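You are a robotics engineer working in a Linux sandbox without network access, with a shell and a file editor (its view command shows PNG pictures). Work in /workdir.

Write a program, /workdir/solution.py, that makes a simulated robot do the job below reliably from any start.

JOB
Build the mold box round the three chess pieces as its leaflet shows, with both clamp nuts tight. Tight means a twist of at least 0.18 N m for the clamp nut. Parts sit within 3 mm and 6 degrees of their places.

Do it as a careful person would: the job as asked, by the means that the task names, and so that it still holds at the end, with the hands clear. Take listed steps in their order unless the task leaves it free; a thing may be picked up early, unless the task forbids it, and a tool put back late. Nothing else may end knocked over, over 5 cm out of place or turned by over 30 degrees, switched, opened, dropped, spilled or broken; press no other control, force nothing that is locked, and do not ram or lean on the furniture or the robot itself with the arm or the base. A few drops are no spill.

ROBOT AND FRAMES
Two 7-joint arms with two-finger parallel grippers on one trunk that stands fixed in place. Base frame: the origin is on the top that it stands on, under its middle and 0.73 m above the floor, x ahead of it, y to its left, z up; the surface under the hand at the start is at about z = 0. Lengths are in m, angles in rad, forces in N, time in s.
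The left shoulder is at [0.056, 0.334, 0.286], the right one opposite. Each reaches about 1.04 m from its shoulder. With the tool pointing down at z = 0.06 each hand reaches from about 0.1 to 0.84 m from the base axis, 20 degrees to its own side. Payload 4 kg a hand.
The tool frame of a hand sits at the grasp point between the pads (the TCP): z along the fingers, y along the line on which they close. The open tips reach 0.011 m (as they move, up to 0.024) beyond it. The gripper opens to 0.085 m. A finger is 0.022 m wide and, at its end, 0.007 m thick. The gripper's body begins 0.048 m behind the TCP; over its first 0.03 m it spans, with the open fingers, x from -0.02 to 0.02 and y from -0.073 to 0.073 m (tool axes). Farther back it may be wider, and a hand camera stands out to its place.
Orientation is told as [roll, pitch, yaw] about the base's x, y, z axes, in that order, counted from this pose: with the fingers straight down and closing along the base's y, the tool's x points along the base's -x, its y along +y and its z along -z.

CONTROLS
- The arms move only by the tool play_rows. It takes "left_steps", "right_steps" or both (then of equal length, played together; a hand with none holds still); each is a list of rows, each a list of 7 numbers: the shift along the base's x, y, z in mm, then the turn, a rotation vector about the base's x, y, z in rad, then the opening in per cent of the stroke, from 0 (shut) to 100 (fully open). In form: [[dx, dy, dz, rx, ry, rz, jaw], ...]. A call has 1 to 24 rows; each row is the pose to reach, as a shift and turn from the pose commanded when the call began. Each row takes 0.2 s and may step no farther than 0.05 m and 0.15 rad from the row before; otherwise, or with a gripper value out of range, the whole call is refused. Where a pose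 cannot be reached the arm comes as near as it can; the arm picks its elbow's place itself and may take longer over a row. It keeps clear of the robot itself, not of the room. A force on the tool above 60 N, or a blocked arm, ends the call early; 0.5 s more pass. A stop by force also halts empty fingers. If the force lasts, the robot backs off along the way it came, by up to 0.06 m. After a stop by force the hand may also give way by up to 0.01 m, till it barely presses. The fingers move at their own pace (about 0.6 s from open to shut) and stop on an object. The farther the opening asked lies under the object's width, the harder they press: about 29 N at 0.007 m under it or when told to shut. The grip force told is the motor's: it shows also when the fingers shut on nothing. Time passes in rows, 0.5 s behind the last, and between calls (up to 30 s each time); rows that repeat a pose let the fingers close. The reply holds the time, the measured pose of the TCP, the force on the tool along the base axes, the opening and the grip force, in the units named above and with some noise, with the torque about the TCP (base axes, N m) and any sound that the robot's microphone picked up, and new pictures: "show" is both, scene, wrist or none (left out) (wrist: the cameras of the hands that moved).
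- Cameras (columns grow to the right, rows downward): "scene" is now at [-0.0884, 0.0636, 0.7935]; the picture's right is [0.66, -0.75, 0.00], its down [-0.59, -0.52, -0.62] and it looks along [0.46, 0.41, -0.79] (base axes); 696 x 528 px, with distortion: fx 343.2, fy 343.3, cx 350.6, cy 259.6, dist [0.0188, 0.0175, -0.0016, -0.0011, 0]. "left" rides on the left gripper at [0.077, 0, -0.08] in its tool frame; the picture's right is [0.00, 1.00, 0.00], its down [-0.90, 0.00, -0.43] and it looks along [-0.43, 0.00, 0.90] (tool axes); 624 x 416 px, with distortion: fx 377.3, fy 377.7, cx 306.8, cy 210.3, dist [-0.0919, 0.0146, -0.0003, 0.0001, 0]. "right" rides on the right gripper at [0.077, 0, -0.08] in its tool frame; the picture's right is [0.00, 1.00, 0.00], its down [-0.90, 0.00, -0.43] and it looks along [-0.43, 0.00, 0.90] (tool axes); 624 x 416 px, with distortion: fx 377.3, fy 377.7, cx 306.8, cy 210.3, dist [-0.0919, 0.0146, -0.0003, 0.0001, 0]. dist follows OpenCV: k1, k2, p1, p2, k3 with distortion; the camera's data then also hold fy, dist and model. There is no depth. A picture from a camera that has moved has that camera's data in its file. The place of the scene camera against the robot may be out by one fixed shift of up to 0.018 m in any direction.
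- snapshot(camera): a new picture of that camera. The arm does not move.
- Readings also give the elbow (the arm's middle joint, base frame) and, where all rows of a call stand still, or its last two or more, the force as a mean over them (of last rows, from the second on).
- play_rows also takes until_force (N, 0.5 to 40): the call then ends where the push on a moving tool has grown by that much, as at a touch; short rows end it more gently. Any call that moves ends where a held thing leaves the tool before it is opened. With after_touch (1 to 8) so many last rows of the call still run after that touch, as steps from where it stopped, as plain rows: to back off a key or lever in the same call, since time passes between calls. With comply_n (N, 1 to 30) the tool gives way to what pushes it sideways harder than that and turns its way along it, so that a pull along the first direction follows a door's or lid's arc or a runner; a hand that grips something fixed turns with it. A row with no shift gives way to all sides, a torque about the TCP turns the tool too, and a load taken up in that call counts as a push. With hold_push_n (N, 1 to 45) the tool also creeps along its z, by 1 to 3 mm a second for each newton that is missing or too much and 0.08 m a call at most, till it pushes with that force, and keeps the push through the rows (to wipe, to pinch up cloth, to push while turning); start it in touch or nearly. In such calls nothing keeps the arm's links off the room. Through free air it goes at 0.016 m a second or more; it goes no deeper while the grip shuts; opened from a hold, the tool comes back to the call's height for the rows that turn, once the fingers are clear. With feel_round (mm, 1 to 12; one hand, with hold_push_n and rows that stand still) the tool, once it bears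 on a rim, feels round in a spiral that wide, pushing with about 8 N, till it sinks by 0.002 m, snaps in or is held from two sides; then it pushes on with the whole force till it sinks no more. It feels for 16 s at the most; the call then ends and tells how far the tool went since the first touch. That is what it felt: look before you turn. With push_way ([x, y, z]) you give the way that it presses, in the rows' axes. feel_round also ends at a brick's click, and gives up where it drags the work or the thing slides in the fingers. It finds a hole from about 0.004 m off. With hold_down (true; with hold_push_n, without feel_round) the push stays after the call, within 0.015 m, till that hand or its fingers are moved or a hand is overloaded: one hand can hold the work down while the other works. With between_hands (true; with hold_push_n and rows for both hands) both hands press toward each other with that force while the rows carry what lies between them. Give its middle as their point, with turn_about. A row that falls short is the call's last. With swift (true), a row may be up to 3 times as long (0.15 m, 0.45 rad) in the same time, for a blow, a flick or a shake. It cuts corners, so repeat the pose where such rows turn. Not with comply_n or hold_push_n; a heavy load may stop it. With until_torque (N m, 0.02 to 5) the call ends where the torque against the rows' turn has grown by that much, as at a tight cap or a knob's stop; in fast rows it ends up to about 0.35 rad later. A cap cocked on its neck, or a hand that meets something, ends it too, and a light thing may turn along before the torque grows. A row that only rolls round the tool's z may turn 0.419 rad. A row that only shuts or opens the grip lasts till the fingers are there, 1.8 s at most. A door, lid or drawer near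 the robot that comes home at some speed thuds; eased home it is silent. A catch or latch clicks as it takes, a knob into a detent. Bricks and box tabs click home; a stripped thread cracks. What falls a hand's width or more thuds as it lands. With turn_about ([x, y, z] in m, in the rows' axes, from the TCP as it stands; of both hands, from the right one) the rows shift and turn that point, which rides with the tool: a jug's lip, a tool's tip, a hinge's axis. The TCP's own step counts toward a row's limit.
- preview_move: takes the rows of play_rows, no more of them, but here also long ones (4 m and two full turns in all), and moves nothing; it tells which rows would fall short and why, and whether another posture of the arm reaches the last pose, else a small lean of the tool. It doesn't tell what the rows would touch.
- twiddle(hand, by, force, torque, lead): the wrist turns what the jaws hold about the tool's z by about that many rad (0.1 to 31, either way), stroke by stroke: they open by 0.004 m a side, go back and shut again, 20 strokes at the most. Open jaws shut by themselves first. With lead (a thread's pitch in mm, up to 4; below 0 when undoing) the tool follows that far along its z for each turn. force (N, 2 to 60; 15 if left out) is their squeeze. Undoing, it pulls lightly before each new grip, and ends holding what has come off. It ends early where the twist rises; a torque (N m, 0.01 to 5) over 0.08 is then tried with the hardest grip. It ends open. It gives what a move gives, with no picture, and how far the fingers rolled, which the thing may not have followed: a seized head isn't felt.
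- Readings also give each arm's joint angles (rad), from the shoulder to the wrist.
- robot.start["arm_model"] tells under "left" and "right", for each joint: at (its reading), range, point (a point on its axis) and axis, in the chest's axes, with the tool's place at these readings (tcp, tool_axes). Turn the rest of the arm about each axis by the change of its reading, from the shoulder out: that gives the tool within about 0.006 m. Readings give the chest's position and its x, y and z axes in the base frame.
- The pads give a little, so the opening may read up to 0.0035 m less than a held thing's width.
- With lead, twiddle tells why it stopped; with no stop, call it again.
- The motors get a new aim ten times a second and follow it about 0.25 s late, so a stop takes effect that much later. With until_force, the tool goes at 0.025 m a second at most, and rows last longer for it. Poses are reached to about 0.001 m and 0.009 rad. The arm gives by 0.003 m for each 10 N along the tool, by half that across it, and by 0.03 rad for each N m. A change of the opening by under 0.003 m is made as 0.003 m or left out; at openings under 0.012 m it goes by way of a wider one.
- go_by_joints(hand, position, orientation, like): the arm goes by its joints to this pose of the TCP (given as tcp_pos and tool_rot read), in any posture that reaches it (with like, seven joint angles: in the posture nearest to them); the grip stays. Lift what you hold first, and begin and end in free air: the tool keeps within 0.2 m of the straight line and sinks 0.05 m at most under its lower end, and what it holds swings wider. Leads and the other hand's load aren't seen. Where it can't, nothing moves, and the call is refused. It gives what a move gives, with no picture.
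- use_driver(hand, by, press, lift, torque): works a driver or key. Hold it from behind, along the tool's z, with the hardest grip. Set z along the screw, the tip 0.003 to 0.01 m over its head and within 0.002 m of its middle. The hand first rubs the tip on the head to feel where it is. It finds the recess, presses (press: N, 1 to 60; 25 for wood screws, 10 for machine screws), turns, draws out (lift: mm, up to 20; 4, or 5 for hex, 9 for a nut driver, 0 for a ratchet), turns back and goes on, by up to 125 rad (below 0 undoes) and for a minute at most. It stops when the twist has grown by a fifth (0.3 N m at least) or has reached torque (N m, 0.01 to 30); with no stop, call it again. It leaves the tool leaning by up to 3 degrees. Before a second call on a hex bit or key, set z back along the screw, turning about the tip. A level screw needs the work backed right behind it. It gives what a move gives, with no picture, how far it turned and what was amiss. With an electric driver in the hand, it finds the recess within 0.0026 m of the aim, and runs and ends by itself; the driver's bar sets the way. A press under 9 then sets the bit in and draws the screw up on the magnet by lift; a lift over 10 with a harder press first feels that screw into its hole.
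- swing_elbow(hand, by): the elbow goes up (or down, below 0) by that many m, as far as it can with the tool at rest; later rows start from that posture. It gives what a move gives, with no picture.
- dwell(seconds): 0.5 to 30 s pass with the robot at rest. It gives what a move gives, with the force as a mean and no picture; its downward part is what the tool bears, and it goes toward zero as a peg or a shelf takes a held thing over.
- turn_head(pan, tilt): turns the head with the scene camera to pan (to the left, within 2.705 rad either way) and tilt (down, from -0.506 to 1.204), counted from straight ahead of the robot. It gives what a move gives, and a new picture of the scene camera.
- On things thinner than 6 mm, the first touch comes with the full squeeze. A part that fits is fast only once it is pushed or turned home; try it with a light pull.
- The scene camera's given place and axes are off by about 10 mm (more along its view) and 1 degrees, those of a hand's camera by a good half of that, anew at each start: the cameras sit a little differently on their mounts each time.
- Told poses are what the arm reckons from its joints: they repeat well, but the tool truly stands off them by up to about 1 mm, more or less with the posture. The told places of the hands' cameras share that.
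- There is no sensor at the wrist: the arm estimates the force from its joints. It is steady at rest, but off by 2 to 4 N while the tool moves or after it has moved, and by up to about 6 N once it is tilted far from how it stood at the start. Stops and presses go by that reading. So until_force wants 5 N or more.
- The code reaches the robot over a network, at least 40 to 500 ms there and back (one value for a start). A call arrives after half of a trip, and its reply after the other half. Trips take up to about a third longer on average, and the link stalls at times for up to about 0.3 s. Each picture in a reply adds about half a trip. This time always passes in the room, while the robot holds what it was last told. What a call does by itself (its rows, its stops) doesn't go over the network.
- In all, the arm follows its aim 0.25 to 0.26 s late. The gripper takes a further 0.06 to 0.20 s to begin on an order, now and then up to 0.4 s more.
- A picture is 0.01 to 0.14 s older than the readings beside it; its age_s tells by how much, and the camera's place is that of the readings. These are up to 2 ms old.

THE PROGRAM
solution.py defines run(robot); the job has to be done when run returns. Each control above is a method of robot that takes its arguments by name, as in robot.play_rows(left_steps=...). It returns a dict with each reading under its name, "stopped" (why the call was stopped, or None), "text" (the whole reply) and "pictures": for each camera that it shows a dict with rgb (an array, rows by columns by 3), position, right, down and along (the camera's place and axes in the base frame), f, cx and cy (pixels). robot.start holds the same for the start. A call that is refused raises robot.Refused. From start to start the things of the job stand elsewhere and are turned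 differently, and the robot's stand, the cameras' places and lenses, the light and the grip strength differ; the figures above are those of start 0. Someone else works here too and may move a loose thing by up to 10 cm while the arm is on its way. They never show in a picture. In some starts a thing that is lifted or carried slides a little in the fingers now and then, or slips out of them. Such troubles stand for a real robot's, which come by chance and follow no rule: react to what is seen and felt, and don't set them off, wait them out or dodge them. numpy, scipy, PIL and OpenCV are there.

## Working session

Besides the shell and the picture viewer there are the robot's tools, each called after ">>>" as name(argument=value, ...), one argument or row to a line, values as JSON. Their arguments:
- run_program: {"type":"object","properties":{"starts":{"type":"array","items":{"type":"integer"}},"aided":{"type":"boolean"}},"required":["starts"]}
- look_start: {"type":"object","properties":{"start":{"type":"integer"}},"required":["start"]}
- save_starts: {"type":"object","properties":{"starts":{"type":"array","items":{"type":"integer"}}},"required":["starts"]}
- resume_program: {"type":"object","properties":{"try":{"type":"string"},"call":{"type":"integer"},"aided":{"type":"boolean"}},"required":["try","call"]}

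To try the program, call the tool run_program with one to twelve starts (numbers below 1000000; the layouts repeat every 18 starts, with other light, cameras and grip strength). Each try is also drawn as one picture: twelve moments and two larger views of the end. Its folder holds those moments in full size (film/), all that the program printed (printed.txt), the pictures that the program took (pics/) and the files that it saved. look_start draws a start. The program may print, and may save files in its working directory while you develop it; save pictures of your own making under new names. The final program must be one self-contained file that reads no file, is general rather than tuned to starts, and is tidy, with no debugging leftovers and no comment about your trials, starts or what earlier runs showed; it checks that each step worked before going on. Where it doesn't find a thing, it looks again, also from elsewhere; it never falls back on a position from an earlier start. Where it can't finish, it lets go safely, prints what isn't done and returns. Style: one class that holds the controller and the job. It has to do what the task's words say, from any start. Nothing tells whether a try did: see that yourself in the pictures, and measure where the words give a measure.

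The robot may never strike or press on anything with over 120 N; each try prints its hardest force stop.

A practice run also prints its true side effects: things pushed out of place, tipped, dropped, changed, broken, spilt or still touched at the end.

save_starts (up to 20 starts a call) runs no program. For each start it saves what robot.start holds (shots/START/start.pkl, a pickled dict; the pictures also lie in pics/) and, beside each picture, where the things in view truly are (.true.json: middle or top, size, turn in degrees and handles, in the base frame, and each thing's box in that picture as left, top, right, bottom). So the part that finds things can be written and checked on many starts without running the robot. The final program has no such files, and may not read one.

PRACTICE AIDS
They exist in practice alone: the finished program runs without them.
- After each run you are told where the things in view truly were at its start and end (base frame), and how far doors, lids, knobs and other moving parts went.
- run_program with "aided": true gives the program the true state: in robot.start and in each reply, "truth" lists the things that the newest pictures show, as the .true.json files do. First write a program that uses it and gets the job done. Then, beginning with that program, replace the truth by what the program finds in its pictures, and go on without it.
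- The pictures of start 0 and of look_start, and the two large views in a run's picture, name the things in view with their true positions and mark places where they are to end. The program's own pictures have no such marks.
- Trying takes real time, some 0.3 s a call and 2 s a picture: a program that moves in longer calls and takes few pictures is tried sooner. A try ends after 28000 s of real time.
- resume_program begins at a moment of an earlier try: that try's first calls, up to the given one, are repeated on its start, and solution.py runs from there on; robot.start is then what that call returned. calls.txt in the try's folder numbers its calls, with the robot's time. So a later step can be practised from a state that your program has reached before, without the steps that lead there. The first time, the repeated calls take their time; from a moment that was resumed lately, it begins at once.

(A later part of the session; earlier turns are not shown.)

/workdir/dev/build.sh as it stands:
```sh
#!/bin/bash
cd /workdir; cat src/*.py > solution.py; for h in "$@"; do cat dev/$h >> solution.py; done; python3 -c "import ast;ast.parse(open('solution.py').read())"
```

```bash
cd /workdir; dev/build.sh; cp solution.py final_clean_v1.py; wc -l solution.py; awk 'length>120{print FILENAME": "FNR": "length}' solution.py; echo "--- suspicious:"; grep -n -i -E "truth|pickle|open\(|imwrite|imread|debug|TODO|start [0-9]|trial|earlier run|hook|\.json|\.pkl" solution.py; echo "--- prints:"; grep -n "print(" solution.py; echo "--- classes/imports:"; grep -n -E "^class |^import |^from " solution.py; python3 -m pyflakes solution.py 2>&1 | head; echo "--- comments:"; grep -n -E "^\s*#|  # " solution.py | grep -v -- "-----" | cut -c1-160; sed -n 1,25p solution.py
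```

```text
2293 solution.py
--- suspicious:
998:        trial = middles + 0.02 * steps[:, :3], Rotation.from_rotvec(0.6 * steps[:, 3:]) * rotations
999:        new = cost(*trial)
1002:            middles[better], rotations[better], costs[better] = trial[0][better], trial[1][better], new[better]
--- prints:
1436:                print(trouble)
1764:                print(f"a {seat.kind} is not in its seat")
2136:            print(trouble)
2276:                print(trouble)
2286:            print(trouble)
2289:        print("Not done: " + "; ".join(undone) if undone else "The mold box is built and clamped.")
--- classes/imports:
8:from functools import cache
9:from itertools import product
10:from types import SimpleNamespace
12:import cv2
13:import numpy as np
14:from scipy.optimize import least_squares
15:from scipy.spatial import Delaunay, KDTree
16:from scipy.spatial.transform import Rotation
1167:class MoldBoxBuilder:
python3.13: No module named pyflakes
--- comments:
20:# Poses (4 x 4 matrices) and meshes
168:# The kit. Shapes are given in mm, with the origin in the middle of the underside.
179:KIT_RADIUS = 0.55       # m from the base within which the kit's parts are looked for
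180:WALL_RELEASE = 20       # low enough that the wall does not jolt a post out of its socket as it drops
427:# Gripper and arm
637:# Vision. A body is a pair (mesh, pose); a view is a picture without distortion.
640:# The mix of red, green and blue that falls off at the rim of each colour.
644:# Least hue, greatest hue and least saturation.
647:WOOD_HUE = 39.5         # up to this hue, what lies on wood can't be told from it
648:# BLENDS[a, b]: a thing of colour a can't be made out next to one of colour b; the last column is the table.
805:    # This is nought where only the shading changes.
1149:# The job
1152:FLIGHT = 0.112          # the least height of the hand and its load on their way, above the studs
1153:HIGH = 0.42             # a height from which the arm may go by its joints, above the leaflets
1154:MOST_LEAN = 1.08        # rad from straight down that the tool may lean
1155:MOST_ROLL = 1.9         # rad that the upper arm may roll before it counts as turned over
1156:TOUCH = 9               # N that end a careful descent
1157:AWKWARD = 4.5           # the cost of a plan above which a stop on the way is thought of
1158:SAG = 0.02              # m by which a load that has shifted may hang lower
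1159:NEAR_SQUARE = 0.0614    # m between the pads: a short wall's height reads more than this, its width less
1160:CRANK_OPENING = 0.036   # m between the pads as they swing round a nut
1161:PITCH = 1.0             # mm a turn, of the studs' thread
1162:SNUG, TIGHT, FIRM = 0.12, 0.18, 0.21    # N m: a nut that bears, the least that will do, and the aim
1163:SETBACKS = 24           # how many steps may go wrong before the job is given up
1164:ROUNDS, TIME_LIMIT = 120, 3600          # the most steps and seconds that it may take
1191:    # ---- Controller ----
1385:    # ---- Looking ----
1560:    # ---- Keeping track of things ----
1768:    # ---- Planning ----
1919:    # ---- Handling ----
2033:        # A wall's rim is see-through and easy to miss, so its colour has to be out of place as well.
2072:                # Close above its seat, the foot of a chess piece is too dark to be made out.
2080:            # A wall that meets the posts too soon has slid, and would prise them apart if it were felt in.
2143:            # Empty fingers stay shut, so as not to wedge against what has just left them.
2148:    # ---- The clamp nuts ----
2222:    # ---- The steps ----
"""Builds the mold box round the three chess pieces.

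The order is the leaflet's: chess pieces, corner posts, walls, top frame, clamp nuts.
Parts are found by their colour and measured by fitting their outlines in the pictures
of the hand cameras, which are first calibrated on the mold base. Each part is looked at
before it is taken, again in the hand over its seat, and once more after it is let go.
"""
from functools import cache
from itertools import product
from types import SimpleNamespace

import cv2
import numpy as np
from scipy.optimize import least_squares
from scipy.spatial import Delaunay, KDTree
from scipy.spatial.transform import Rotation


# ----------------------------------------------------------------------------
# Poses (4 x 4 matrices) and meshes
# ----------------------------------------------------------------------------

UP = np.array([0.0, 0.0, 1.0])
TOOL_DOWN = np.diag([-1.0, 1.0, -1.0])
```

>>> run_program(
  starts=[164,165,166,167,168,169,170,171,172,173,174,175],
)

```text
start 164: the program ran to its end; ended at 1382 s after 413 calls; force stops 0; side effects: none; picture: runs/041_start164/film.png
truly, at the start (base frame, m): mold base middle [0.386, 0.055, 0.049], turned -85.0 degrees; resin rook middle [0.113, -0.13, 0.025], turned -29.0 degrees; resin bishop middle [0.081, 0.051, 0.028], turned -127.0 degrees; resin pawn middle [0.208, -0.18, 0.022], turned 164.0 degrees; corner post middle [0.414, -0.15, 0.035], turned -19.0 degrees; corner post middle [0.273, -0.048, 0.035], turned 110.0 degrees; corner post middle [0.139, 0.163, 0.035], turned 119.0 degrees; corner post middle [0.592, -0.175, 0.035], turned -37.0 degrees; long wall middle [0.375, 0.425, 0.035], turned 0.0 degrees; long wall middle [0.375, 0.345, 0.035], turned 0.0 degrees; short wall middle [0.375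, 0.385, 0.035], turned 0.0 degrees; short wall middle [0.375, 0.305, 0.035], turned 0.0 degrees; top frame middle [0.23, 0.13, 0.016], turned -90.0 degrees; clamp nut middle [0.212, 0.29, 0.007], turned -160.0 degrees; clamp nut middle [0.361, 0.221, 0.007], turned -129.0 degrees; leaflet middle [0.577, 0.104, 0.133], turned -86.0 degrees
truly, at the end (base frame, m): mold base middle [0.384, 0.054, 0.049], turned -85.0 degrees; resin rook middle [0.381, 0.093, 0.036], turned 6.0 degrees; resin bishop middle [0.385, 0.052, 0.039], turned 133.0 degrees; resin pawn middle [0.388, 0.015, 0.033], turned 170.0 degrees; corner post middle [0.355, -0.016, 0.043], turned 5.0 degrees; corner post middle [0.426, -0.01, 0.043], turned 95.0 degrees; corner post middle [0.342, 0.119, 0.043], turned -85.0 degrees; corner post middle [0.414, 0.126, 0.043], turned -175.0 degrees; long wall middle [0.42, 0.058, 0.047], turned -85.0 degrees; long wall middle [0.349, 0.051, 0.047], turned -84.0 degrees; short wall middle [0.391, -0.013, 0.047], turned 5.0 degrees; short wall middle [0.378, 0.123, 0.047], turned 5.0 degrees; top frame middle [0.384, 0.054, 0.082], turned -85.0 degrees; clamp nut middle [0.394, -0.047, 0.093], turned 98.0 degrees; clamp nut middle [0.375, 0.156, 0.093], turned -166.0 degrees; small thumb nut middle [0.278, -0.53, 0.084], turned -90.0 degrees
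The mold box is built and clamped.

start 165: the program ran to its end; ended at 1367 s after 428 calls; force stops 0; side effects: none; picture: runs/041_start165/film.png
truly, at the start (base frame, m): mold base middle [0.32, 0.48, 0.049], turned -90.0 degrees; resin rook middle [0.391, 0.312, 0.025], turned -74.0 degrees; resin bishop middle [0.304, 0.273, 0.028], turned 173.0 degrees; resin pawn middle [0.413, 0.442, 0.022], turned 102.0 degrees; corner post middle [0.149, 0.317, 0.035], turned 170.0 degrees; corner post middle [0.216, 0.278, 0.035], turned -18.0 degrees; corner post middle [0.379, 0.2, 0.035], turned 121.0 degrees; corner post middle [0.209, 0.21, 0.035], turned -155.0 degrees; long wall middle [0.325, 0.775, 0.035], turned 0.0 degrees; long wall middle [0.325, 0.695, 0.035], turned 0.0 degrees; short wall middle [0.325, 0.735, 0.035], turned 0.0 degrees; short wall middle [0.325, 0.655, 0.035], turned 0.0 degrees; top frame middle [0.18, 0.48, 0.016], turned -90.0 degrees; clamp nut middle [0.075, 0.684, 0.007], turned -97.0 degrees; clamp nut middle [0.126, 0.689, 0.007], turned -17.0 degrees; small thumb nut middle [0.271, -0.152, 0.084], turned -90.0 degrees
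truly, at the end (base frame, m): mold base middle [0.317, 0.482, 0.049], turned -92.0 degrees; resin rook middle [0.318, 0.521, 0.036], turned -78.0 degrees; resin bishop middle [0.316, 0.48, 0.039], turned -84.0 degrees; resin pawn middle [0.315, 0.443, 0.033], turned 41.0 degrees; corner post middle [0.283, 0.551, 0.043], turned -92.0 degrees; corner post middle [0.35, 0.413, 0.043], turned 88.0 degrees; corner post middle [0.355, 0.549, 0.043], turned 178.0 degrees; corner post middle [0.279, 0.415, 0.043], turned -2.0 degrees; long wall middle [0.281, 0.484, 0.047], turned -92.0 degrees; long wall middle [0.352, 0.481, 0.047], turned -92.0 degrees; short wall middle [0.319, 0.55, 0.047], turned -2.0 degrees; short wall middle [0.314, 0.414, 0.047], turned -2.0 degrees; top frame middle [0.316, 0.482, 0.082], turned -92.0 degrees; clamp nut middle [0.32, 0.584, 0.093], turned -163.0 degrees; clamp nut middle [0.314, 0.38, 0.093], turned -174.0 degrees; brown flat box left front ear middle [0.121, -0.638, 0.002], turned to -0.0 degrees (shut 90.0, open 0.0)
truly, parts that move: brown flat box left front ear turns from 90 (shut) to 0 (open) degrees: -0 at the start, -0 to -0 on the way, -0 at the end; brown flat box front wall turns from 90 (shut) to 0 (open) degrees: -0 at the start, -0 to -0 on the way, -0 at the end
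the long wall slipped out of the fingers
the nut slipped out of the fingers
The mold box is built and clamped.

start 166: the program ran to its end; ended at 1318 s after 414 calls; force stops 0; side effects: none; picture: runs/041_start166/film.png
truly, at the start (base frame, m): mold base middle [0.322, 0.574, 0.049], turned -78.0 degrees; resin rook middle [0.274, 0.333, 0.025], turned -89.0 degrees; resin bishop middle [0.42, 0.373, 0.028], turned -156.0 degrees; resin pawn middle [0.413, 0.275, 0.022], turned -173.0 degrees; corner post middle [0.129, 0.435, 0.035], turned 177.0 degrees; corner post middle [0.188, 0.348, 0.035], turned 1.0 degrees; corner post middle [0.349, 0.331, 0.035], turned 101.0 degrees; corner post middle [0.357, 0.399, 0.035], turned 46.0 degrees; long wall middle [0.325, 0.875, 0.035], turned 0.0 degrees; long wall middle [0.325, 0.795, 0.035], turned 0.0 degrees; short wall middle [0.325, 0.835, 0.035], turned 0.0 degrees; short wall middle [0.325, 0.755, 0.035], turned 0.0 degrees; top frame middle [0.18, 0.58, 0.016], turned -90.0 degrees; clamp nut middle [0.138, 0.822, 0.007], turned -147.0 degrees; clamp nut middle [0.091, 0.598, 0.007], turned 137.0 degrees; small thumb nut middle [0.271, -0.052, 0.084], turned -90.0 degrees
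truly, at the end (base frame, m): mold base middle [0.32, 0.573, 0.049], turned -79.0 degrees; resin rook middle [0.312, 0.611, 0.036], turned -107.0 degrees; resin bishop middle [0.32, 0.571, 0.039], turned -72.0 degrees; resin pawn middle [0.327, 0.535, 0.033], turned -72.0 degrees; corner post middle [0.298, 0.499, 0.043], turned 11.0 degrees; corner post middle [0.272, 0.633, 0.043], turned -79.0 degrees; corner post middle [0.368, 0.513, 0.043], turned 103.0 degrees; corner post middle [0.343, 0.647, 0.043], turned -170.0 degrees; long wall middle [0.285, 0.567, 0.047], turned -79.0 degrees; long wall middle [0.355, 0.58, 0.047], turned -80.0 degrees; short wall middle [0.333, 0.506, 0.047], turned 11.0 degrees; short wall middle [0.307, 0.64, 0.047], turned 11.0 degrees; top frame middle [0.32, 0.573, 0.082], turned -80.0 degrees; clamp nut middle [0.301, 0.673, 0.093], turned 180.0 degrees; clamp nut middle [0.339, 0.473, 0.093], turned -47.0 degrees; brown flat box inner wall middle [0.063, -0.65, 0.002], turned to -0.0 degrees (shut 90.0, open 0.0)
truly, parts that move: brown flat box inner wall turns from 90 (shut) to 0 (open) degrees: -0 at the start, -0 to -0 on the way, -0 at the end
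the bishop is not where it was
The mold box is built and clamped.

start 167: the program ran to its end; ended at 1378 s after 470 calls; force stops 0; side effects: none; picture: runs/041_start167/film.png
truly, at the start (base frame, m): mold base middle [0.373, 0.052, 0.049], turned -105.0 degrees; resin rook middle [0.437, -0.29, 0.025], turned 94.0 degrees; resin bishop middle [0.359, -0.188, 0.028], turned -122.0 degrees; resin pawn middle [0.232, -0.243, 0.022], turned -52.0 degrees; corner post middle [0.279, -0.209, 0.035], turned -24.0 degrees; corner post middle [0.259, -0.105, 0.035], turned 97.0 degrees; corner post middle [0.49, -0.201, 0.035], turned -134.0 degrees; corner post middle [0.251, -0.147, 0.035], turned 60.0 degrees; long wall middle [0.375, 0.325, 0.035], turned 0.0 degrees; long wall middle [0.375, 0.245, 0.035], turned 0.0 degrees; short wall middle [0.375, 0.285, 0.035], turned 0.0 degrees; short wall middle [0.375, 0.205, 0.035], turned 0.0 degrees; top frame middle [0.184, 0.054, 0.016], turned -97.0 degrees; clamp nut middle [0.213, 0.243, 0.007], turned 29.0 degrees; clamp nut middle [0.185, 0.326, 0.007], turned 1.0 degrees; leaflet middle [0.582, 0.063, 0.133], turned -94.0 degrees
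truly, at the end (base frame, m): mold base middle [0.373, 0.052, 0.049], turned -106.0 degrees; resin rook middle [0.383, 0.09, 0.036], turned 137.0 degrees; resin bishop middle [0.372, 0.051, 0.039], turned -94.0 degrees; resin pawn middle [0.362, 0.015, 0.033], turned -11.0 degrees; corner post middle [0.319, -0.003, 0.043], turned -17.0 degrees; corner post middle [0.389, -0.023, 0.043], turned 74.0 degrees; corner post middle [0.357, 0.128, 0.043], turned -106.0 degrees; corner post middle [0.426, 0.108, 0.043], turned 165.0 degrees; long wall middle [0.339, 0.063, 0.047], turned -106.0 degrees; long wall middle [0.408, 0.042, 0.047], turned -106.0 degrees; short wall middle [0.392, 0.117, 0.047], turned -16.0 degrees; short wall middle [0.354, -0.013, 0.047], turned -16.0 degrees; top frame middle [0.372, 0.053, 0.082], turned -106.0 degrees; clamp nut middle [0.344, -0.046, 0.093], turned 5.0 degrees; clamp nut middle [0.401, 0.15, 0.093], turned -72.0 degrees; small thumb nut middle [0.278, -0.63, 0.084], turned -90.0 degrees
The mold box is built and clamped.

start 168: the program ran to its end; ended at 1436 s after 453 calls; force stops 0; side effects: none; picture: runs/041_start168/film.png
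truly, at the start (base frame, m): mold base middle [0.357, 0.089, 0.049], turned -89.0 degrees; resin rook middle [0.429, -0.234, 0.025], turned 100.0 degrees; resin bishop middle [0.356, -0.09, 0.028], turned 82.0 degrees; resin pawn middle [0.214, -0.032, 0.022], turned -136.0 degrees; corner post middle [0.272, -0.063, 0.035], turned 61.0 degrees; corner post middle [0.242, -0.129, 0.035], turned -116.0 degrees; corner post middle [0.449, 0.264, 0.035], turned -106.0 degrees; corner post middle [0.33, -0.148, 0.035], turned 115.0 degrees; long wall middle [0.375, 0.425, 0.035], turned 0.0 degrees; long wall middle [0.375, 0.345, 0.035], turned 0.0 degrees; short wall middle [0.375, 0.385, 0.035], turned 0.0 degrees; short wall middle [0.375, 0.305, 0.035], turned 0.0 degrees; top frame middle [0.225, 0.13, 0.016], turned -93.0 degrees; clamp nut middle [0.124, 0.238, 0.007], turned -155.0 degrees; leaflet middle [0.592, 0.098, 0.133], turned -87.0 degrees
truly, at the end (base frame, m): mold base middle [0.356, 0.089, 0.049], turned -89.0 degrees; resin rook middle [0.355, 0.128, 0.036], turned 71.0 degrees; resin bishop middle [0.355, 0.087, 0.039], turned 113.0 degrees; resin pawn middle [0.356, 0.049, 0.033], turned -149.0 degrees; corner post middle [0.322, 0.02, 0.043], turned 1.0 degrees; corner post middle [0.39, 0.158, 0.043], turned -178.0 degrees; corner post middle [0.318, 0.156, 0.043], turned -88.0 degrees; corner post middle [0.393, 0.022, 0.043], turned 92.0 degrees; long wall middle [0.392, 0.09, 0.047], turned -89.0 degrees; long wall middle [0.32, 0.088, 0.047], turned -89.0 degrees; short wall middle [0.357, 0.021, 0.047], turned 2.0 degrees; short wall middle [0.354, 0.156, 0.047], turned 2.0 degrees; top frame middle [0.356, 0.088, 0.082], turned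 -89.0 degrees; clamp nut middle [0.358, -0.013, 0.093], turned -97.0 degrees; clamp nut middle [0.353, 0.19, 0.093], turned -105.0 degrees; small thumb nut middle [0.278, -0.53, 0.084], turned -90.0 degrees
The mold box is built and clamped.

start 169: the program ran to its end; ended at 1349 s after 394 calls; force stops 0; side effects: none; picture: runs/041_start169/film.png
truly, at the start (base frame, m): mold base middle [0.378, 0.015, 0.049], turned -100.0 degrees; resin rook middle [0.155, -0.151, 0.025], turned 108.0 degrees; resin bishop middle [0.418, -0.313, 0.028], turned 27.0 degrees; resin pawn middle [0.356, -0.145, 0.022], turned 154.0 degrees; corner post middle [0.305, -0.139, 0.035], turned -131.0 degrees; corner post middle [0.195, -0.235, 0.035], turned -8.0 degrees; corner post middle [0.218, -0.114, 0.035], turned 91.0 degrees; corner post middle [0.283, -0.24, 0.035], turned 35.0 degrees; long wall middle [0.375, 0.325, 0.035], turned 0.0 degrees; long wall middle [0.375, 0.245, 0.035], turned 0.0 degrees; short wall middle [0.375, 0.285, 0.035], turned 0.0 degrees; short wall middle [0.375, 0.205, 0.035], turned 0.0 degrees; top frame middle [0.23, 0.03, 0.016], turned -90.0 degrees; clamp nut middle [0.106, -0.015, 0.007], turned -118.0 degrees; clamp nut middle [0.235, 0.293, 0.007], turned 151.0 degrees; leaflet middle [0.593, 0.002, 0.133], turned -87.0 degrees
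truly, at the end (base frame, m): mold base middle [0.378, 0.016, 0.049], turned -101.0 degrees; resin rook middle [0.385, 0.054, 0.036], turned 113.0 degrees; resin bishop middle [0.377, 0.014, 0.039], turned 32.0 degrees; resin pawn middle [0.371, -0.022, 0.033], turned 113.0 degrees; corner post middle [0.33, -0.044, 0.043], turned -11.0 degrees; corner post middle [0.355, 0.089, 0.043], turned -100.0 degrees; corner post middle [0.401, -0.058, 0.043], turned 79.0 degrees; corner post middle [0.426, 0.076, 0.043], turned 171.0 degrees; long wall middle [0.343, 0.022, 0.047], turned -101.0 degrees; long wall middle [0.413, 0.008, 0.047], turned -101.0 degrees; short wall middle [0.39, 0.083, 0.047], turned -10.0 degrees; short wall middle [0.365, -0.051, 0.047], turned -11.0 degrees; top frame middle [0.378, 0.016, 0.082], turned -101.0 degrees; clamp nut middle [0.359, -0.084, 0.093], turned -144.0 degrees; clamp nut middle [0.397, 0.116, 0.093], turned 117.0 degrees; small thumb nut middle [0.279, -0.63, 0.084], turned -90.0 degrees
The mold box is built and clamped.

start 170: the program ran to its end; ended at 1269 s after 365 calls; force stops 0; side effects: none; picture: runs/041_start170/film.png
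truly, at the start (base frame, m): mold base middle [0.388, 0.059, 0.049], turned -70.0 degrees; resin rook middle [0.256, -0.231, 0.025], turned -46.0 degrees; resin bishop middle [0.456, -0.114, 0.028], turned 176.0 degrees; resin pawn middle [0.322, -0.232, 0.022], turned -4.0 degrees; corner post middle [0.298, -0.166, 0.035], turned 30.0 degrees; corner post middle [0.204, -0.192, 0.035], turned 178.0 degrees; corner post middle [0.448, -0.183, 0.035], turned -169.0 degrees; corner post middle [0.394, -0.224, 0.035], turned -18.0 degrees; long wall middle [0.375, 0.325, 0.035], turned 0.0 degrees; long wall middle [0.375, 0.245, 0.035], turned 0.0 degrees; short wall middle [0.375, 0.285, 0.035], turned 0.0 degrees; short wall middle [0.375, 0.205, 0.035], turned 0.0 degrees; top frame middle [0.225, 0.011, 0.016], turned -92.0 degrees; clamp nut middle [0.255, 0.287, 0.007], turned 94.0 degrees; clamp nut middle [0.111, 0.079, 0.007], turned -131.0 degrees; leaflet middle [0.599, 0.051, 0.133], turned -88.0 degrees
truly, at the end (base frame, m): mold base middle [0.387, 0.058, 0.049], turned -71.0 degrees; resin rook middle [0.375, 0.095, 0.036], turned -12.0 degrees; resin bishop middle [0.388, 0.057, 0.039], turned 165.0 degrees; resin pawn middle [0.4, 0.021, 0.033], turned -29.0 degrees; corner post middle [0.376, -0.017, 0.043], turned 19.0 degrees; corner post middle [0.443, 0.006, 0.043], turned 110.0 degrees; corner post middle [0.399, 0.135, 0.043], turned -160.0 degrees; corner post middle [0.331, 0.111, 0.043], turned -71.0 degrees; long wall middle [0.353, 0.047, 0.047], turned -71.0 degrees; long wall middle [0.421, 0.07, 0.047], turned -72.0 degrees; short wall middle [0.409, -0.006, 0.047], turned 19.0 degrees; short wall middle [0.365, 0.122,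 0.047], turned 19.0 degrees; top frame middle [0.387, 0.058, 0.082], turned -71.0 degrees; clamp nut middle [0.421, -0.038, 0.093], turned 83.0 degrees; clamp nut middle [0.354, 0.155, 0.093], turned -152.0 degrees; small thumb nut middle [0.278, -0.63, 0.084], turned -90.0 degrees
The mold box is built and clamped.

start 171: the program ran to its end; ended at 3646 s after 1102 calls; force stops 0; side effects: none; picture: runs/041_start171/film.png
truly, at the start (base frame, m): mold base middle [0.358, 0.035, 0.049], turned -84.0 degrees; resin rook middle [0.461, -0.304, 0.025], turned 4.0 degrees; resin bishop middle [0.393, -0.304, 0.028], turned -145.0 degrees; resin pawn middle [0.144, -0.258, 0.022], turned -151.0 degrees; corner post middle [0.456, 0.0, 0.035], turned -162.0 degrees; corner post middle [0.455, -0.114, 0.035], turned 26.0 degrees; corner post middle [0.099, -0.005, 0.035], turned -63.0 degrees; corner post middle [0.278, -0.186, 0.035], turned -22.0 degrees; long wall middle [0.375, 0.325, 0.035], turned 0.0 degrees; long wall middle [0.375, 0.245, 0.035], turned 0.0 degrees; short wall middle [0.375, 0.285, 0.035], turned 0.0 degrees; short wall middle [0.375, 0.205, 0.035], turned 0.0 degrees; top frame middle [0.23, 0.03, 0.016], turned -90.0 degrees; clamp nut middle [0.326, 0.378, 0.007], turned 133.0 degrees; clamp nut middle [0.236, 0.178, 0.007], turned 16.0 degrees; leaflet middle [0.596, 0.028, 0.133], turned -92.0 degrees
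truly, at the end (base frame, m): mold base middle [0.358, 0.035, 0.049], turned -84.0 degrees; resin rook middle [0.353, 0.073, 0.036], turned -20.0 degrees; resin bishop middle [0.358, 0.034, 0.039], turned -125.0 degrees; resin pawn middle [0.354, -0.167, 0.022], turned 17.0 degrees; corner post middle [0.451, -0.052, 0.01], turned 38.0 degrees; corner post middle [0.386, 0.106, 0.043], turned -174.0 degrees; corner post middle [0.4, -0.029, 0.043], turned 96.0 degrees; corner post middle [0.114, -0.121, 0.035], turned -90.0 degrees; long wall middle [0.279, 0.034, 0.022], turned -83.0 degrees; long wall middle [0.445, 0.054, 0.003], turned -87.0 degrees; short wall middle [0.34, 0.11, 0.041], turned -9.0 degrees; short wall middle [0.351, -0.03, 0.019], turned -2.0 degrees; top frame middle [0.23, 0.03, 0.016], turned -90.0 degrees; clamp nut middle [0.326, 0.378, 0.007], turned 133.0 degrees; clamp nut middle [0.236, 0.178, 0.007], turned 16.0 degrees; small thumb nut middle [0.279, -0.63, 0.084], turned -90.0 degrees
a post is not in its seat
the fingers did not get round the post
a post is not in its seat
the post is not where it was
the mold base was not found
the mold base was not found
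a long wall is not in its seat
a post is not in its seat
a post is not in its seat
a pawn is not in its seat
Not done: a pawn is not in place; a post is not in place; a post is not in place; a long wall is not in place; a frame is not in place; a nut is not in place; a nut is not in place; the clamp nuts were not felt to be tight

start 172: the program ran to its end; ended at 1260 s after 385 calls; force stops 0; side effects: none; picture: runs/041_start172/film.png
truly, at the start (base frame, m): mold base middle [0.408, 0.05, 0.049], turned -92.0 degrees; resin rook middle [0.309, -0.201, 0.025], turned 29.0 degrees; resin bishop middle [0.387, -0.153, 0.028], turned -168.0 degrees; resin pawn middle [0.144, -0.204, 0.022], turned 149.0 degrees; corner post middle [0.24, -0.288, 0.035], turned 50.0 degrees; corner post middle [0.465, -0.171, 0.035], turned 170.0 degrees; corner post middle [0.113, -0.13, 0.035], turned 167.0 degrees; corner post middle [0.109, -0.05, 0.035], turned -135.0 degrees; long wall middle [0.375, 0.325, 0.035], turned 0.0 degrees; long wall middle [0.375, 0.245, 0.035], turned 0.0 degrees; short wall middle [0.375, 0.285, 0.035], turned 0.0 degrees; short wall middle [0.375, 0.205, 0.035], turned 0.0 degrees; top frame middle [0.259, 0.011, 0.016], turned -87.0 degrees; clamp nut middle [0.133, 0.196, 0.007], turned 38.0 degrees; clamp nut middle [0.129, 0.112, 0.007], turned -2.0 degrees; leaflet middle [0.591, -0.038, 0.133], turned -89.0 degrees
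truly, at the end (base frame, m): mold base middle [0.407, 0.049, 0.049], turned -93.0 degrees; resin rook middle [0.409, 0.089, 0.036], turned 11.0 degrees; resin bishop middle [0.407, 0.048, 0.039], turned -111.0 degrees; resin pawn middle [0.405, 0.01, 0.033], turned 176.0 degrees; corner post middle [0.367, -0.017, 0.043], turned -3.0 degrees; corner post middle [0.447, 0.115, 0.043], turned 177.0 degrees; corner post middle [0.44, -0.02, 0.043], turned 87.0 degrees; corner post middle [0.375, 0.119, 0.043], turned -93.0 degrees; long wall middle [0.371, 0.052, 0.047], turned -93.0 degrees; long wall middle [0.444, 0.047, 0.047], turned -93.0 degrees; short wall middle [0.411, 0.117, 0.047], turned -3.0 degrees; short wall middle [0.403, -0.019, 0.047], turned -3.0 degrees; top frame middle [0.407, 0.049, 0.082], turned -93.0 degrees; clamp nut middle [0.412, 0.151, 0.093], turned 1.0 degrees; clamp nut middle [0.402, -0.053, 0.093], turned -60.0 degrees; small thumb nut middle [0.278, -0.63, 0.084], turned -90.0 degrees
The mold box is built and clamped.

start 173: the program ran to its end; ended at 1328 s after 436 calls; force stops 0; side effects: none; picture: runs/041_start173/film.png
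truly, at the start (base frame, m): mold base middle [0.355, 0.031, 0.049], turned -91.0 degrees; resin rook middle [0.217, -0.143, 0.025], turned -64.0 degrees; resin bishop middle [0.322, -0.183, 0.028], turned 112.0 degrees; resin pawn middle [0.322, -0.285, 0.022], turned -135.0 degrees; corner post middle [0.437, -0.111, 0.035], turned -97.0 degrees; corner post middle [0.446, -0.181, 0.035], turned -89.0 degrees; corner post middle [0.063, -0.14, 0.035], turned -164.0 degrees; corner post middle [0.136, -0.149, 0.035], turned 46.0 degrees; long wall middle [0.375, 0.325, 0.035], turned 0.0 degrees; long wall middle [0.375, 0.245, 0.035], turned 0.0 degrees; short wall middle [0.375, 0.285, 0.035], turned 0.0 degrees; short wall middle [0.375, 0.205, 0.035], turned 0.0 degrees; top frame middle [0.23, 0.03, 0.016], turned -90.0 degrees; clamp nut middle [0.08, 0.076, 0.007], turned 145.0 degrees; clamp nut middle [0.46, -0.006, 0.007], turned -59.0 degrees; leaflet middle [0.596, -0.013, 0.133], turned -92.0 degrees
truly, at the end (base frame, m): mold base middle [0.351, 0.029, 0.049], turned -92.0 degrees; resin rook middle [0.353, 0.068, 0.036], turned -21.0 degrees; resin bishop middle [0.351, 0.027, 0.039], turned 155.0 degrees; resin pawn middle [0.35, -0.01, 0.033], turned -43.0 degrees; corner post middle [0.385, -0.04, 0.043], turned 88.0 degrees; corner post middle [0.313, -0.038, 0.043], turned -2.0 degrees; corner post middle [0.39, 0.096, 0.043], turned 178.0 degrees; corner post middle [0.318, 0.098, 0.043], turned -91.0 degrees; long wall middle [0.315, 0.03, 0.047], turned -92.0 degrees; long wall middle [0.387, 0.027, 0.047], turned -92.0 degrees; short wall middle [0.354, 0.097, 0.047], turned -3.0 degrees; top frame middle [0.351, 0.028, 0.082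], turned -92.0 degrees; clamp nut middle [0.355, 0.131, 0.093], turned 46.0 degrees; clamp nut middle [0.348, -0.073, 0.093], turned -115.0 degrees; small thumb nut middle [0.279, -0.63, 0.084], turned -90.0 degrees; black wheel middle [0.279, -0.63, 0.059], turned -90.0 degrees
the pawn is not where it was
The mold box is built and clamped.

start 174: the program ran to its end; ended at 2344 s after 739 calls; force stops 0; side effects: none; picture: runs/041_start174/film.png
truly, at the start (base frame, m): mold base middle [0.367, 0.045, 0.049], turned -94.0 degrees; resin rook middle [0.358, -0.168, 0.025], turned 84.0 degrees; resin bishop middle [0.255, -0.125, 0.028], turned -83.0 degrees; resin pawn middle [0.588, -0.251, 0.022], turned 90.0 degrees; corner post middle [0.534, -0.232, 0.035], turned 28.0 degrees; corner post middle [0.208, -0.185, 0.035], turned 40.0 degrees; corner post middle [0.461, -0.191, 0.035], turned -155.0 degrees; corner post middle [0.145, -0.01, 0.035], turned 150.0 degrees; long wall middle [0.375, 0.325, 0.035], turned 0.0 degrees; long wall middle [0.375, 0.245, 0.035], turned 0.0 degrees; short wall middle [0.375, 0.285, 0.035], turned 0.0 degrees; short wall middle [0.375, 0.205, 0.035], turned 0.0 degrees; top frame middle [0.23, 0.03, 0.016], turned -90.0 degrees; clamp nut middle [0.396, -0.11, 0.007], turned 71.0 degrees; clamp nut middle [0.118, 0.078, 0.007], turned 115.0 degrees; leaflet middle [0.592, 0.04, 0.133], turned -90.0 degrees
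truly, at the end (base frame, m): mold base middle [0.368, 0.045, 0.049], turned -94.0 degrees; resin rook middle [0.371, 0.084, 0.036], turned 94.0 degrees; resin bishop middle [0.368, 0.043, 0.039], turned -87.0 degrees; resin pawn middle [0.365, 0.006, 0.033], turned 42.0 degrees; corner post middle [0.327, -0.02, 0.043], turned -4.0 degrees; corner post middle [0.337, 0.115, 0.043], turned -94.0 degrees; corner post middle [0.399, -0.025, 0.043], turned 86.0 degrees; corner post middle [0.409, 0.11, 0.043], turned 176.0 degrees; long wall middle [0.332, 0.048, 0.047], turned -94.0 degrees; long wall middle [0.404, 0.043, 0.047], turned -94.0 degrees; short wall middle [0.372, 0.113, 0.047], turned -4.0 degrees; top frame middle [0.368, 0.044, 0.082], turned -95.0 degrees; clamp nut middle [0.36, -0.057, 0.093], turned 27.0 degrees; clamp nut middle [0.376, 0.147, 0.093], turned 17.0 degrees; small thumb nut middle [0.279, -0.63, 0.084], turned -90.0 degrees; black wheel middle [0.279, -0.63, 0.059], turned -90.0 degrees
the left hand found no way
the left hand found no way
the right hand found no way
no pawn was found
the long wall slipped out of the fingers
the nut is not where it was
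The mold box is built and clamped.

start 175: the program ran to its end; ended at 1674 s after 494 calls; force stops 0; side effects: none; picture: runs/041_start175/film.png
truly, at the start (base frame, m): mold base middle [0.317, 0.357, 0.049], turned -83.0 degrees; resin rook middle [0.279, 0.147, 0.025], turned 0.0 degrees; resin bishop middle [0.216, 0.122, 0.028], turned -22.0 degrees; resin pawn middle [0.227, 0.062, 0.022], turned -154.0 degrees; corner post middle [0.092, 0.434, 0.035], turned -74.0 degrees; corner post middle [0.127, 0.131, 0.035], turned -110.0 degrees; corner post middle [0.342, 0.16, 0.035], turned -158.0 degrees; corner post middle [0.045, 0.243, 0.035], turned -178.0 degrees; long wall middle [0.325, 0.675, 0.035], turned 0.0 degrees; long wall middle [0.325, 0.595, 0.035], turned 0.0 degrees; short wall middle [0.325, 0.635, 0.035], turned 0.0 degrees; short wall middle [0.325, 0.555, 0.035], turned 0.0 degrees; top frame middle [0.18, 0.38, 0.016], turned -90.0 degrees; clamp nut middle [0.183, 0.57, 0.007], turned 106.0 degrees; clamp nut middle [0.174, 0.707, 0.007], turned 125.0 degrees; cracked grey wheel middle [0.21, -0.13, 0.005], turned -90.0 degrees
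truly, at the end (base frame, m): mold base middle [0.314, 0.364, 0.049], turned -82.0 degrees; resin rook middle [0.31, 0.402, 0.036], turned 99.0 degrees; resin bishop middle [0.315, 0.361, 0.039], turned -48.0 degrees; resin pawn middle [0.319, 0.325, 0.033], turned 108.0 degrees; corner post middle [0.341, 0.436, 0.043], turned -172.0 degrees; corner post middle [0.288, 0.291, 0.043], turned 8.0 degrees; corner post middle [0.36, 0.301, 0.043], turned 98.0 degrees; corner post middle [0.27, 0.427, 0.043], turned -82.0 degrees; long wall middle [0.35, 0.369, 0.047], turned -82.0 degrees; long wall middle [0.279, 0.36, 0.047], turned -82.0 degrees; short wall middle [0.323, 0.297, 0.047], turned 8.0 degrees; short wall middle [0.306, 0.431, 0.047], turned 8.0 degrees; top frame middle [0.314, 0.364, 0.082], turned 98.0 degrees; clamp nut middle [0.328, 0.263, 0.093], turned 53.0 degrees; clamp nut middle [0.301, 0.465, 0.093], turned -22.0 degrees; brown flat box left front ear middle [0.12, -0.738, 0.002], turned to -0.0 degrees (shut 90.0, open 0.0)
truly, parts that move: brown flat box left front ear turns from 90 (shut) to 0 (open) degrees: -0 at the start, -0 to -0 on the way, -0 at the end
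the post slipped out of the fingers
The mold box is built and clamped.
```

```bash
cd /workdir; cmp solution.py final_clean_v1.py && cmp solution.py runs/041_start171/solution.py && echo "solution.py is the tested clean build"; cat runs/041_start171/printed.txt; ls runs/041_start171/pics | grep png | wc -l; head -5 runs/041_start171/calls.txt | cut -c1-200
```

```text
solution.py is the tested clean build
a post is not in its seat
the fingers did not get round the post
a post is not in its seat
the post is not where it was
the mold base was not found
the mold base was not found
a long wall is not in its seat
a post is not in its seat
a post is not in its seat
a pawn is not in its seat
Not done: a pawn is not in place; a post is not in place; a post is not in place; a long wall is not in place; a frame is not in place; a nut is not in place; a nut is not in place; the clamp nuts were not felt to be tight
281
1 1.7 s play_rows
2 10.2 s go_by_joints
3 12.4 s play_rows
4 20.7 s go_by_joints
5 22.4 s turn_head
```

View /workdir/runs/041_start171/film.png

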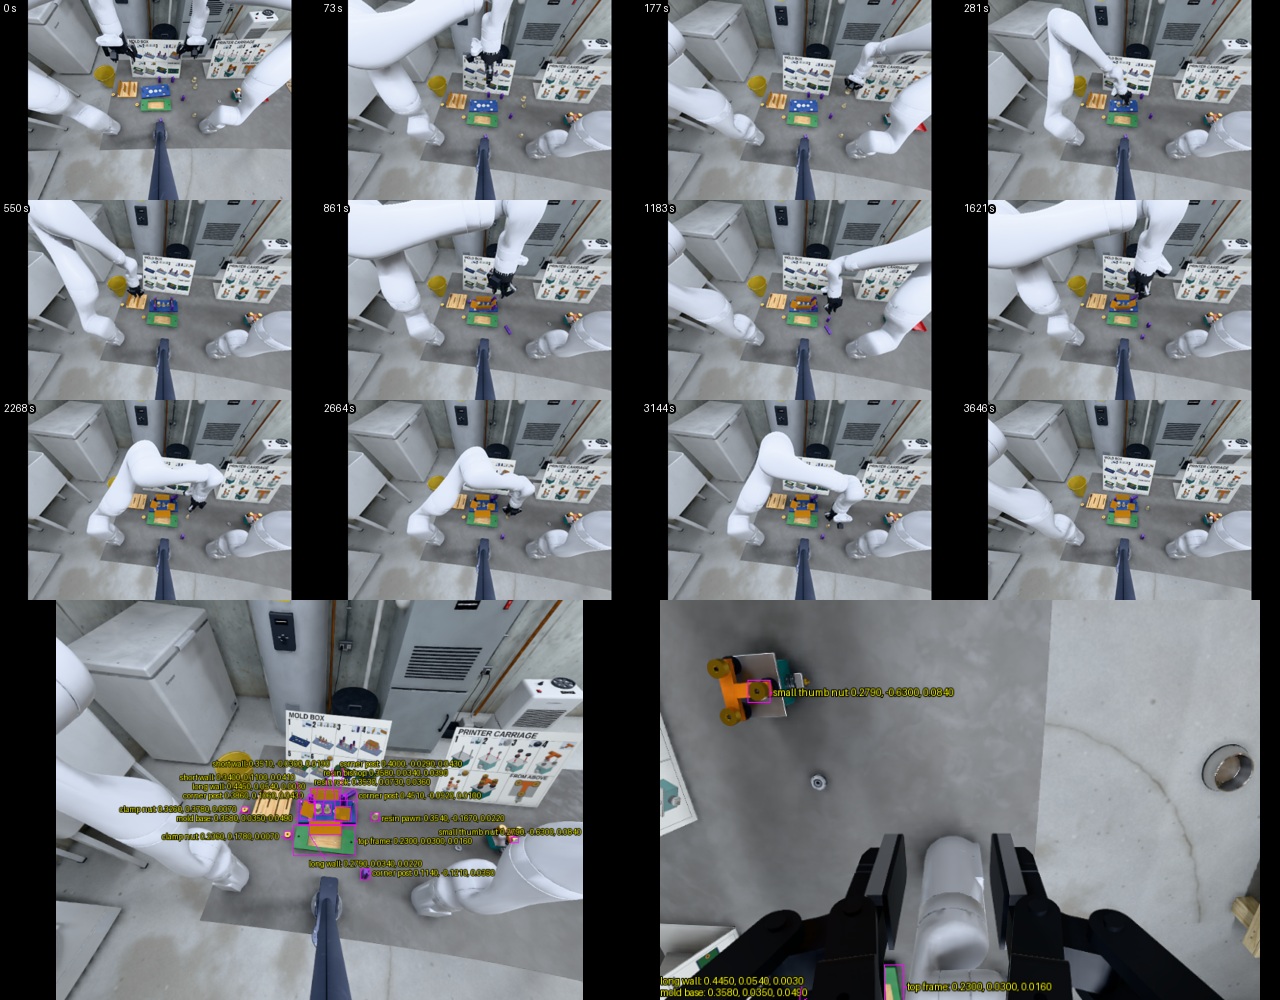

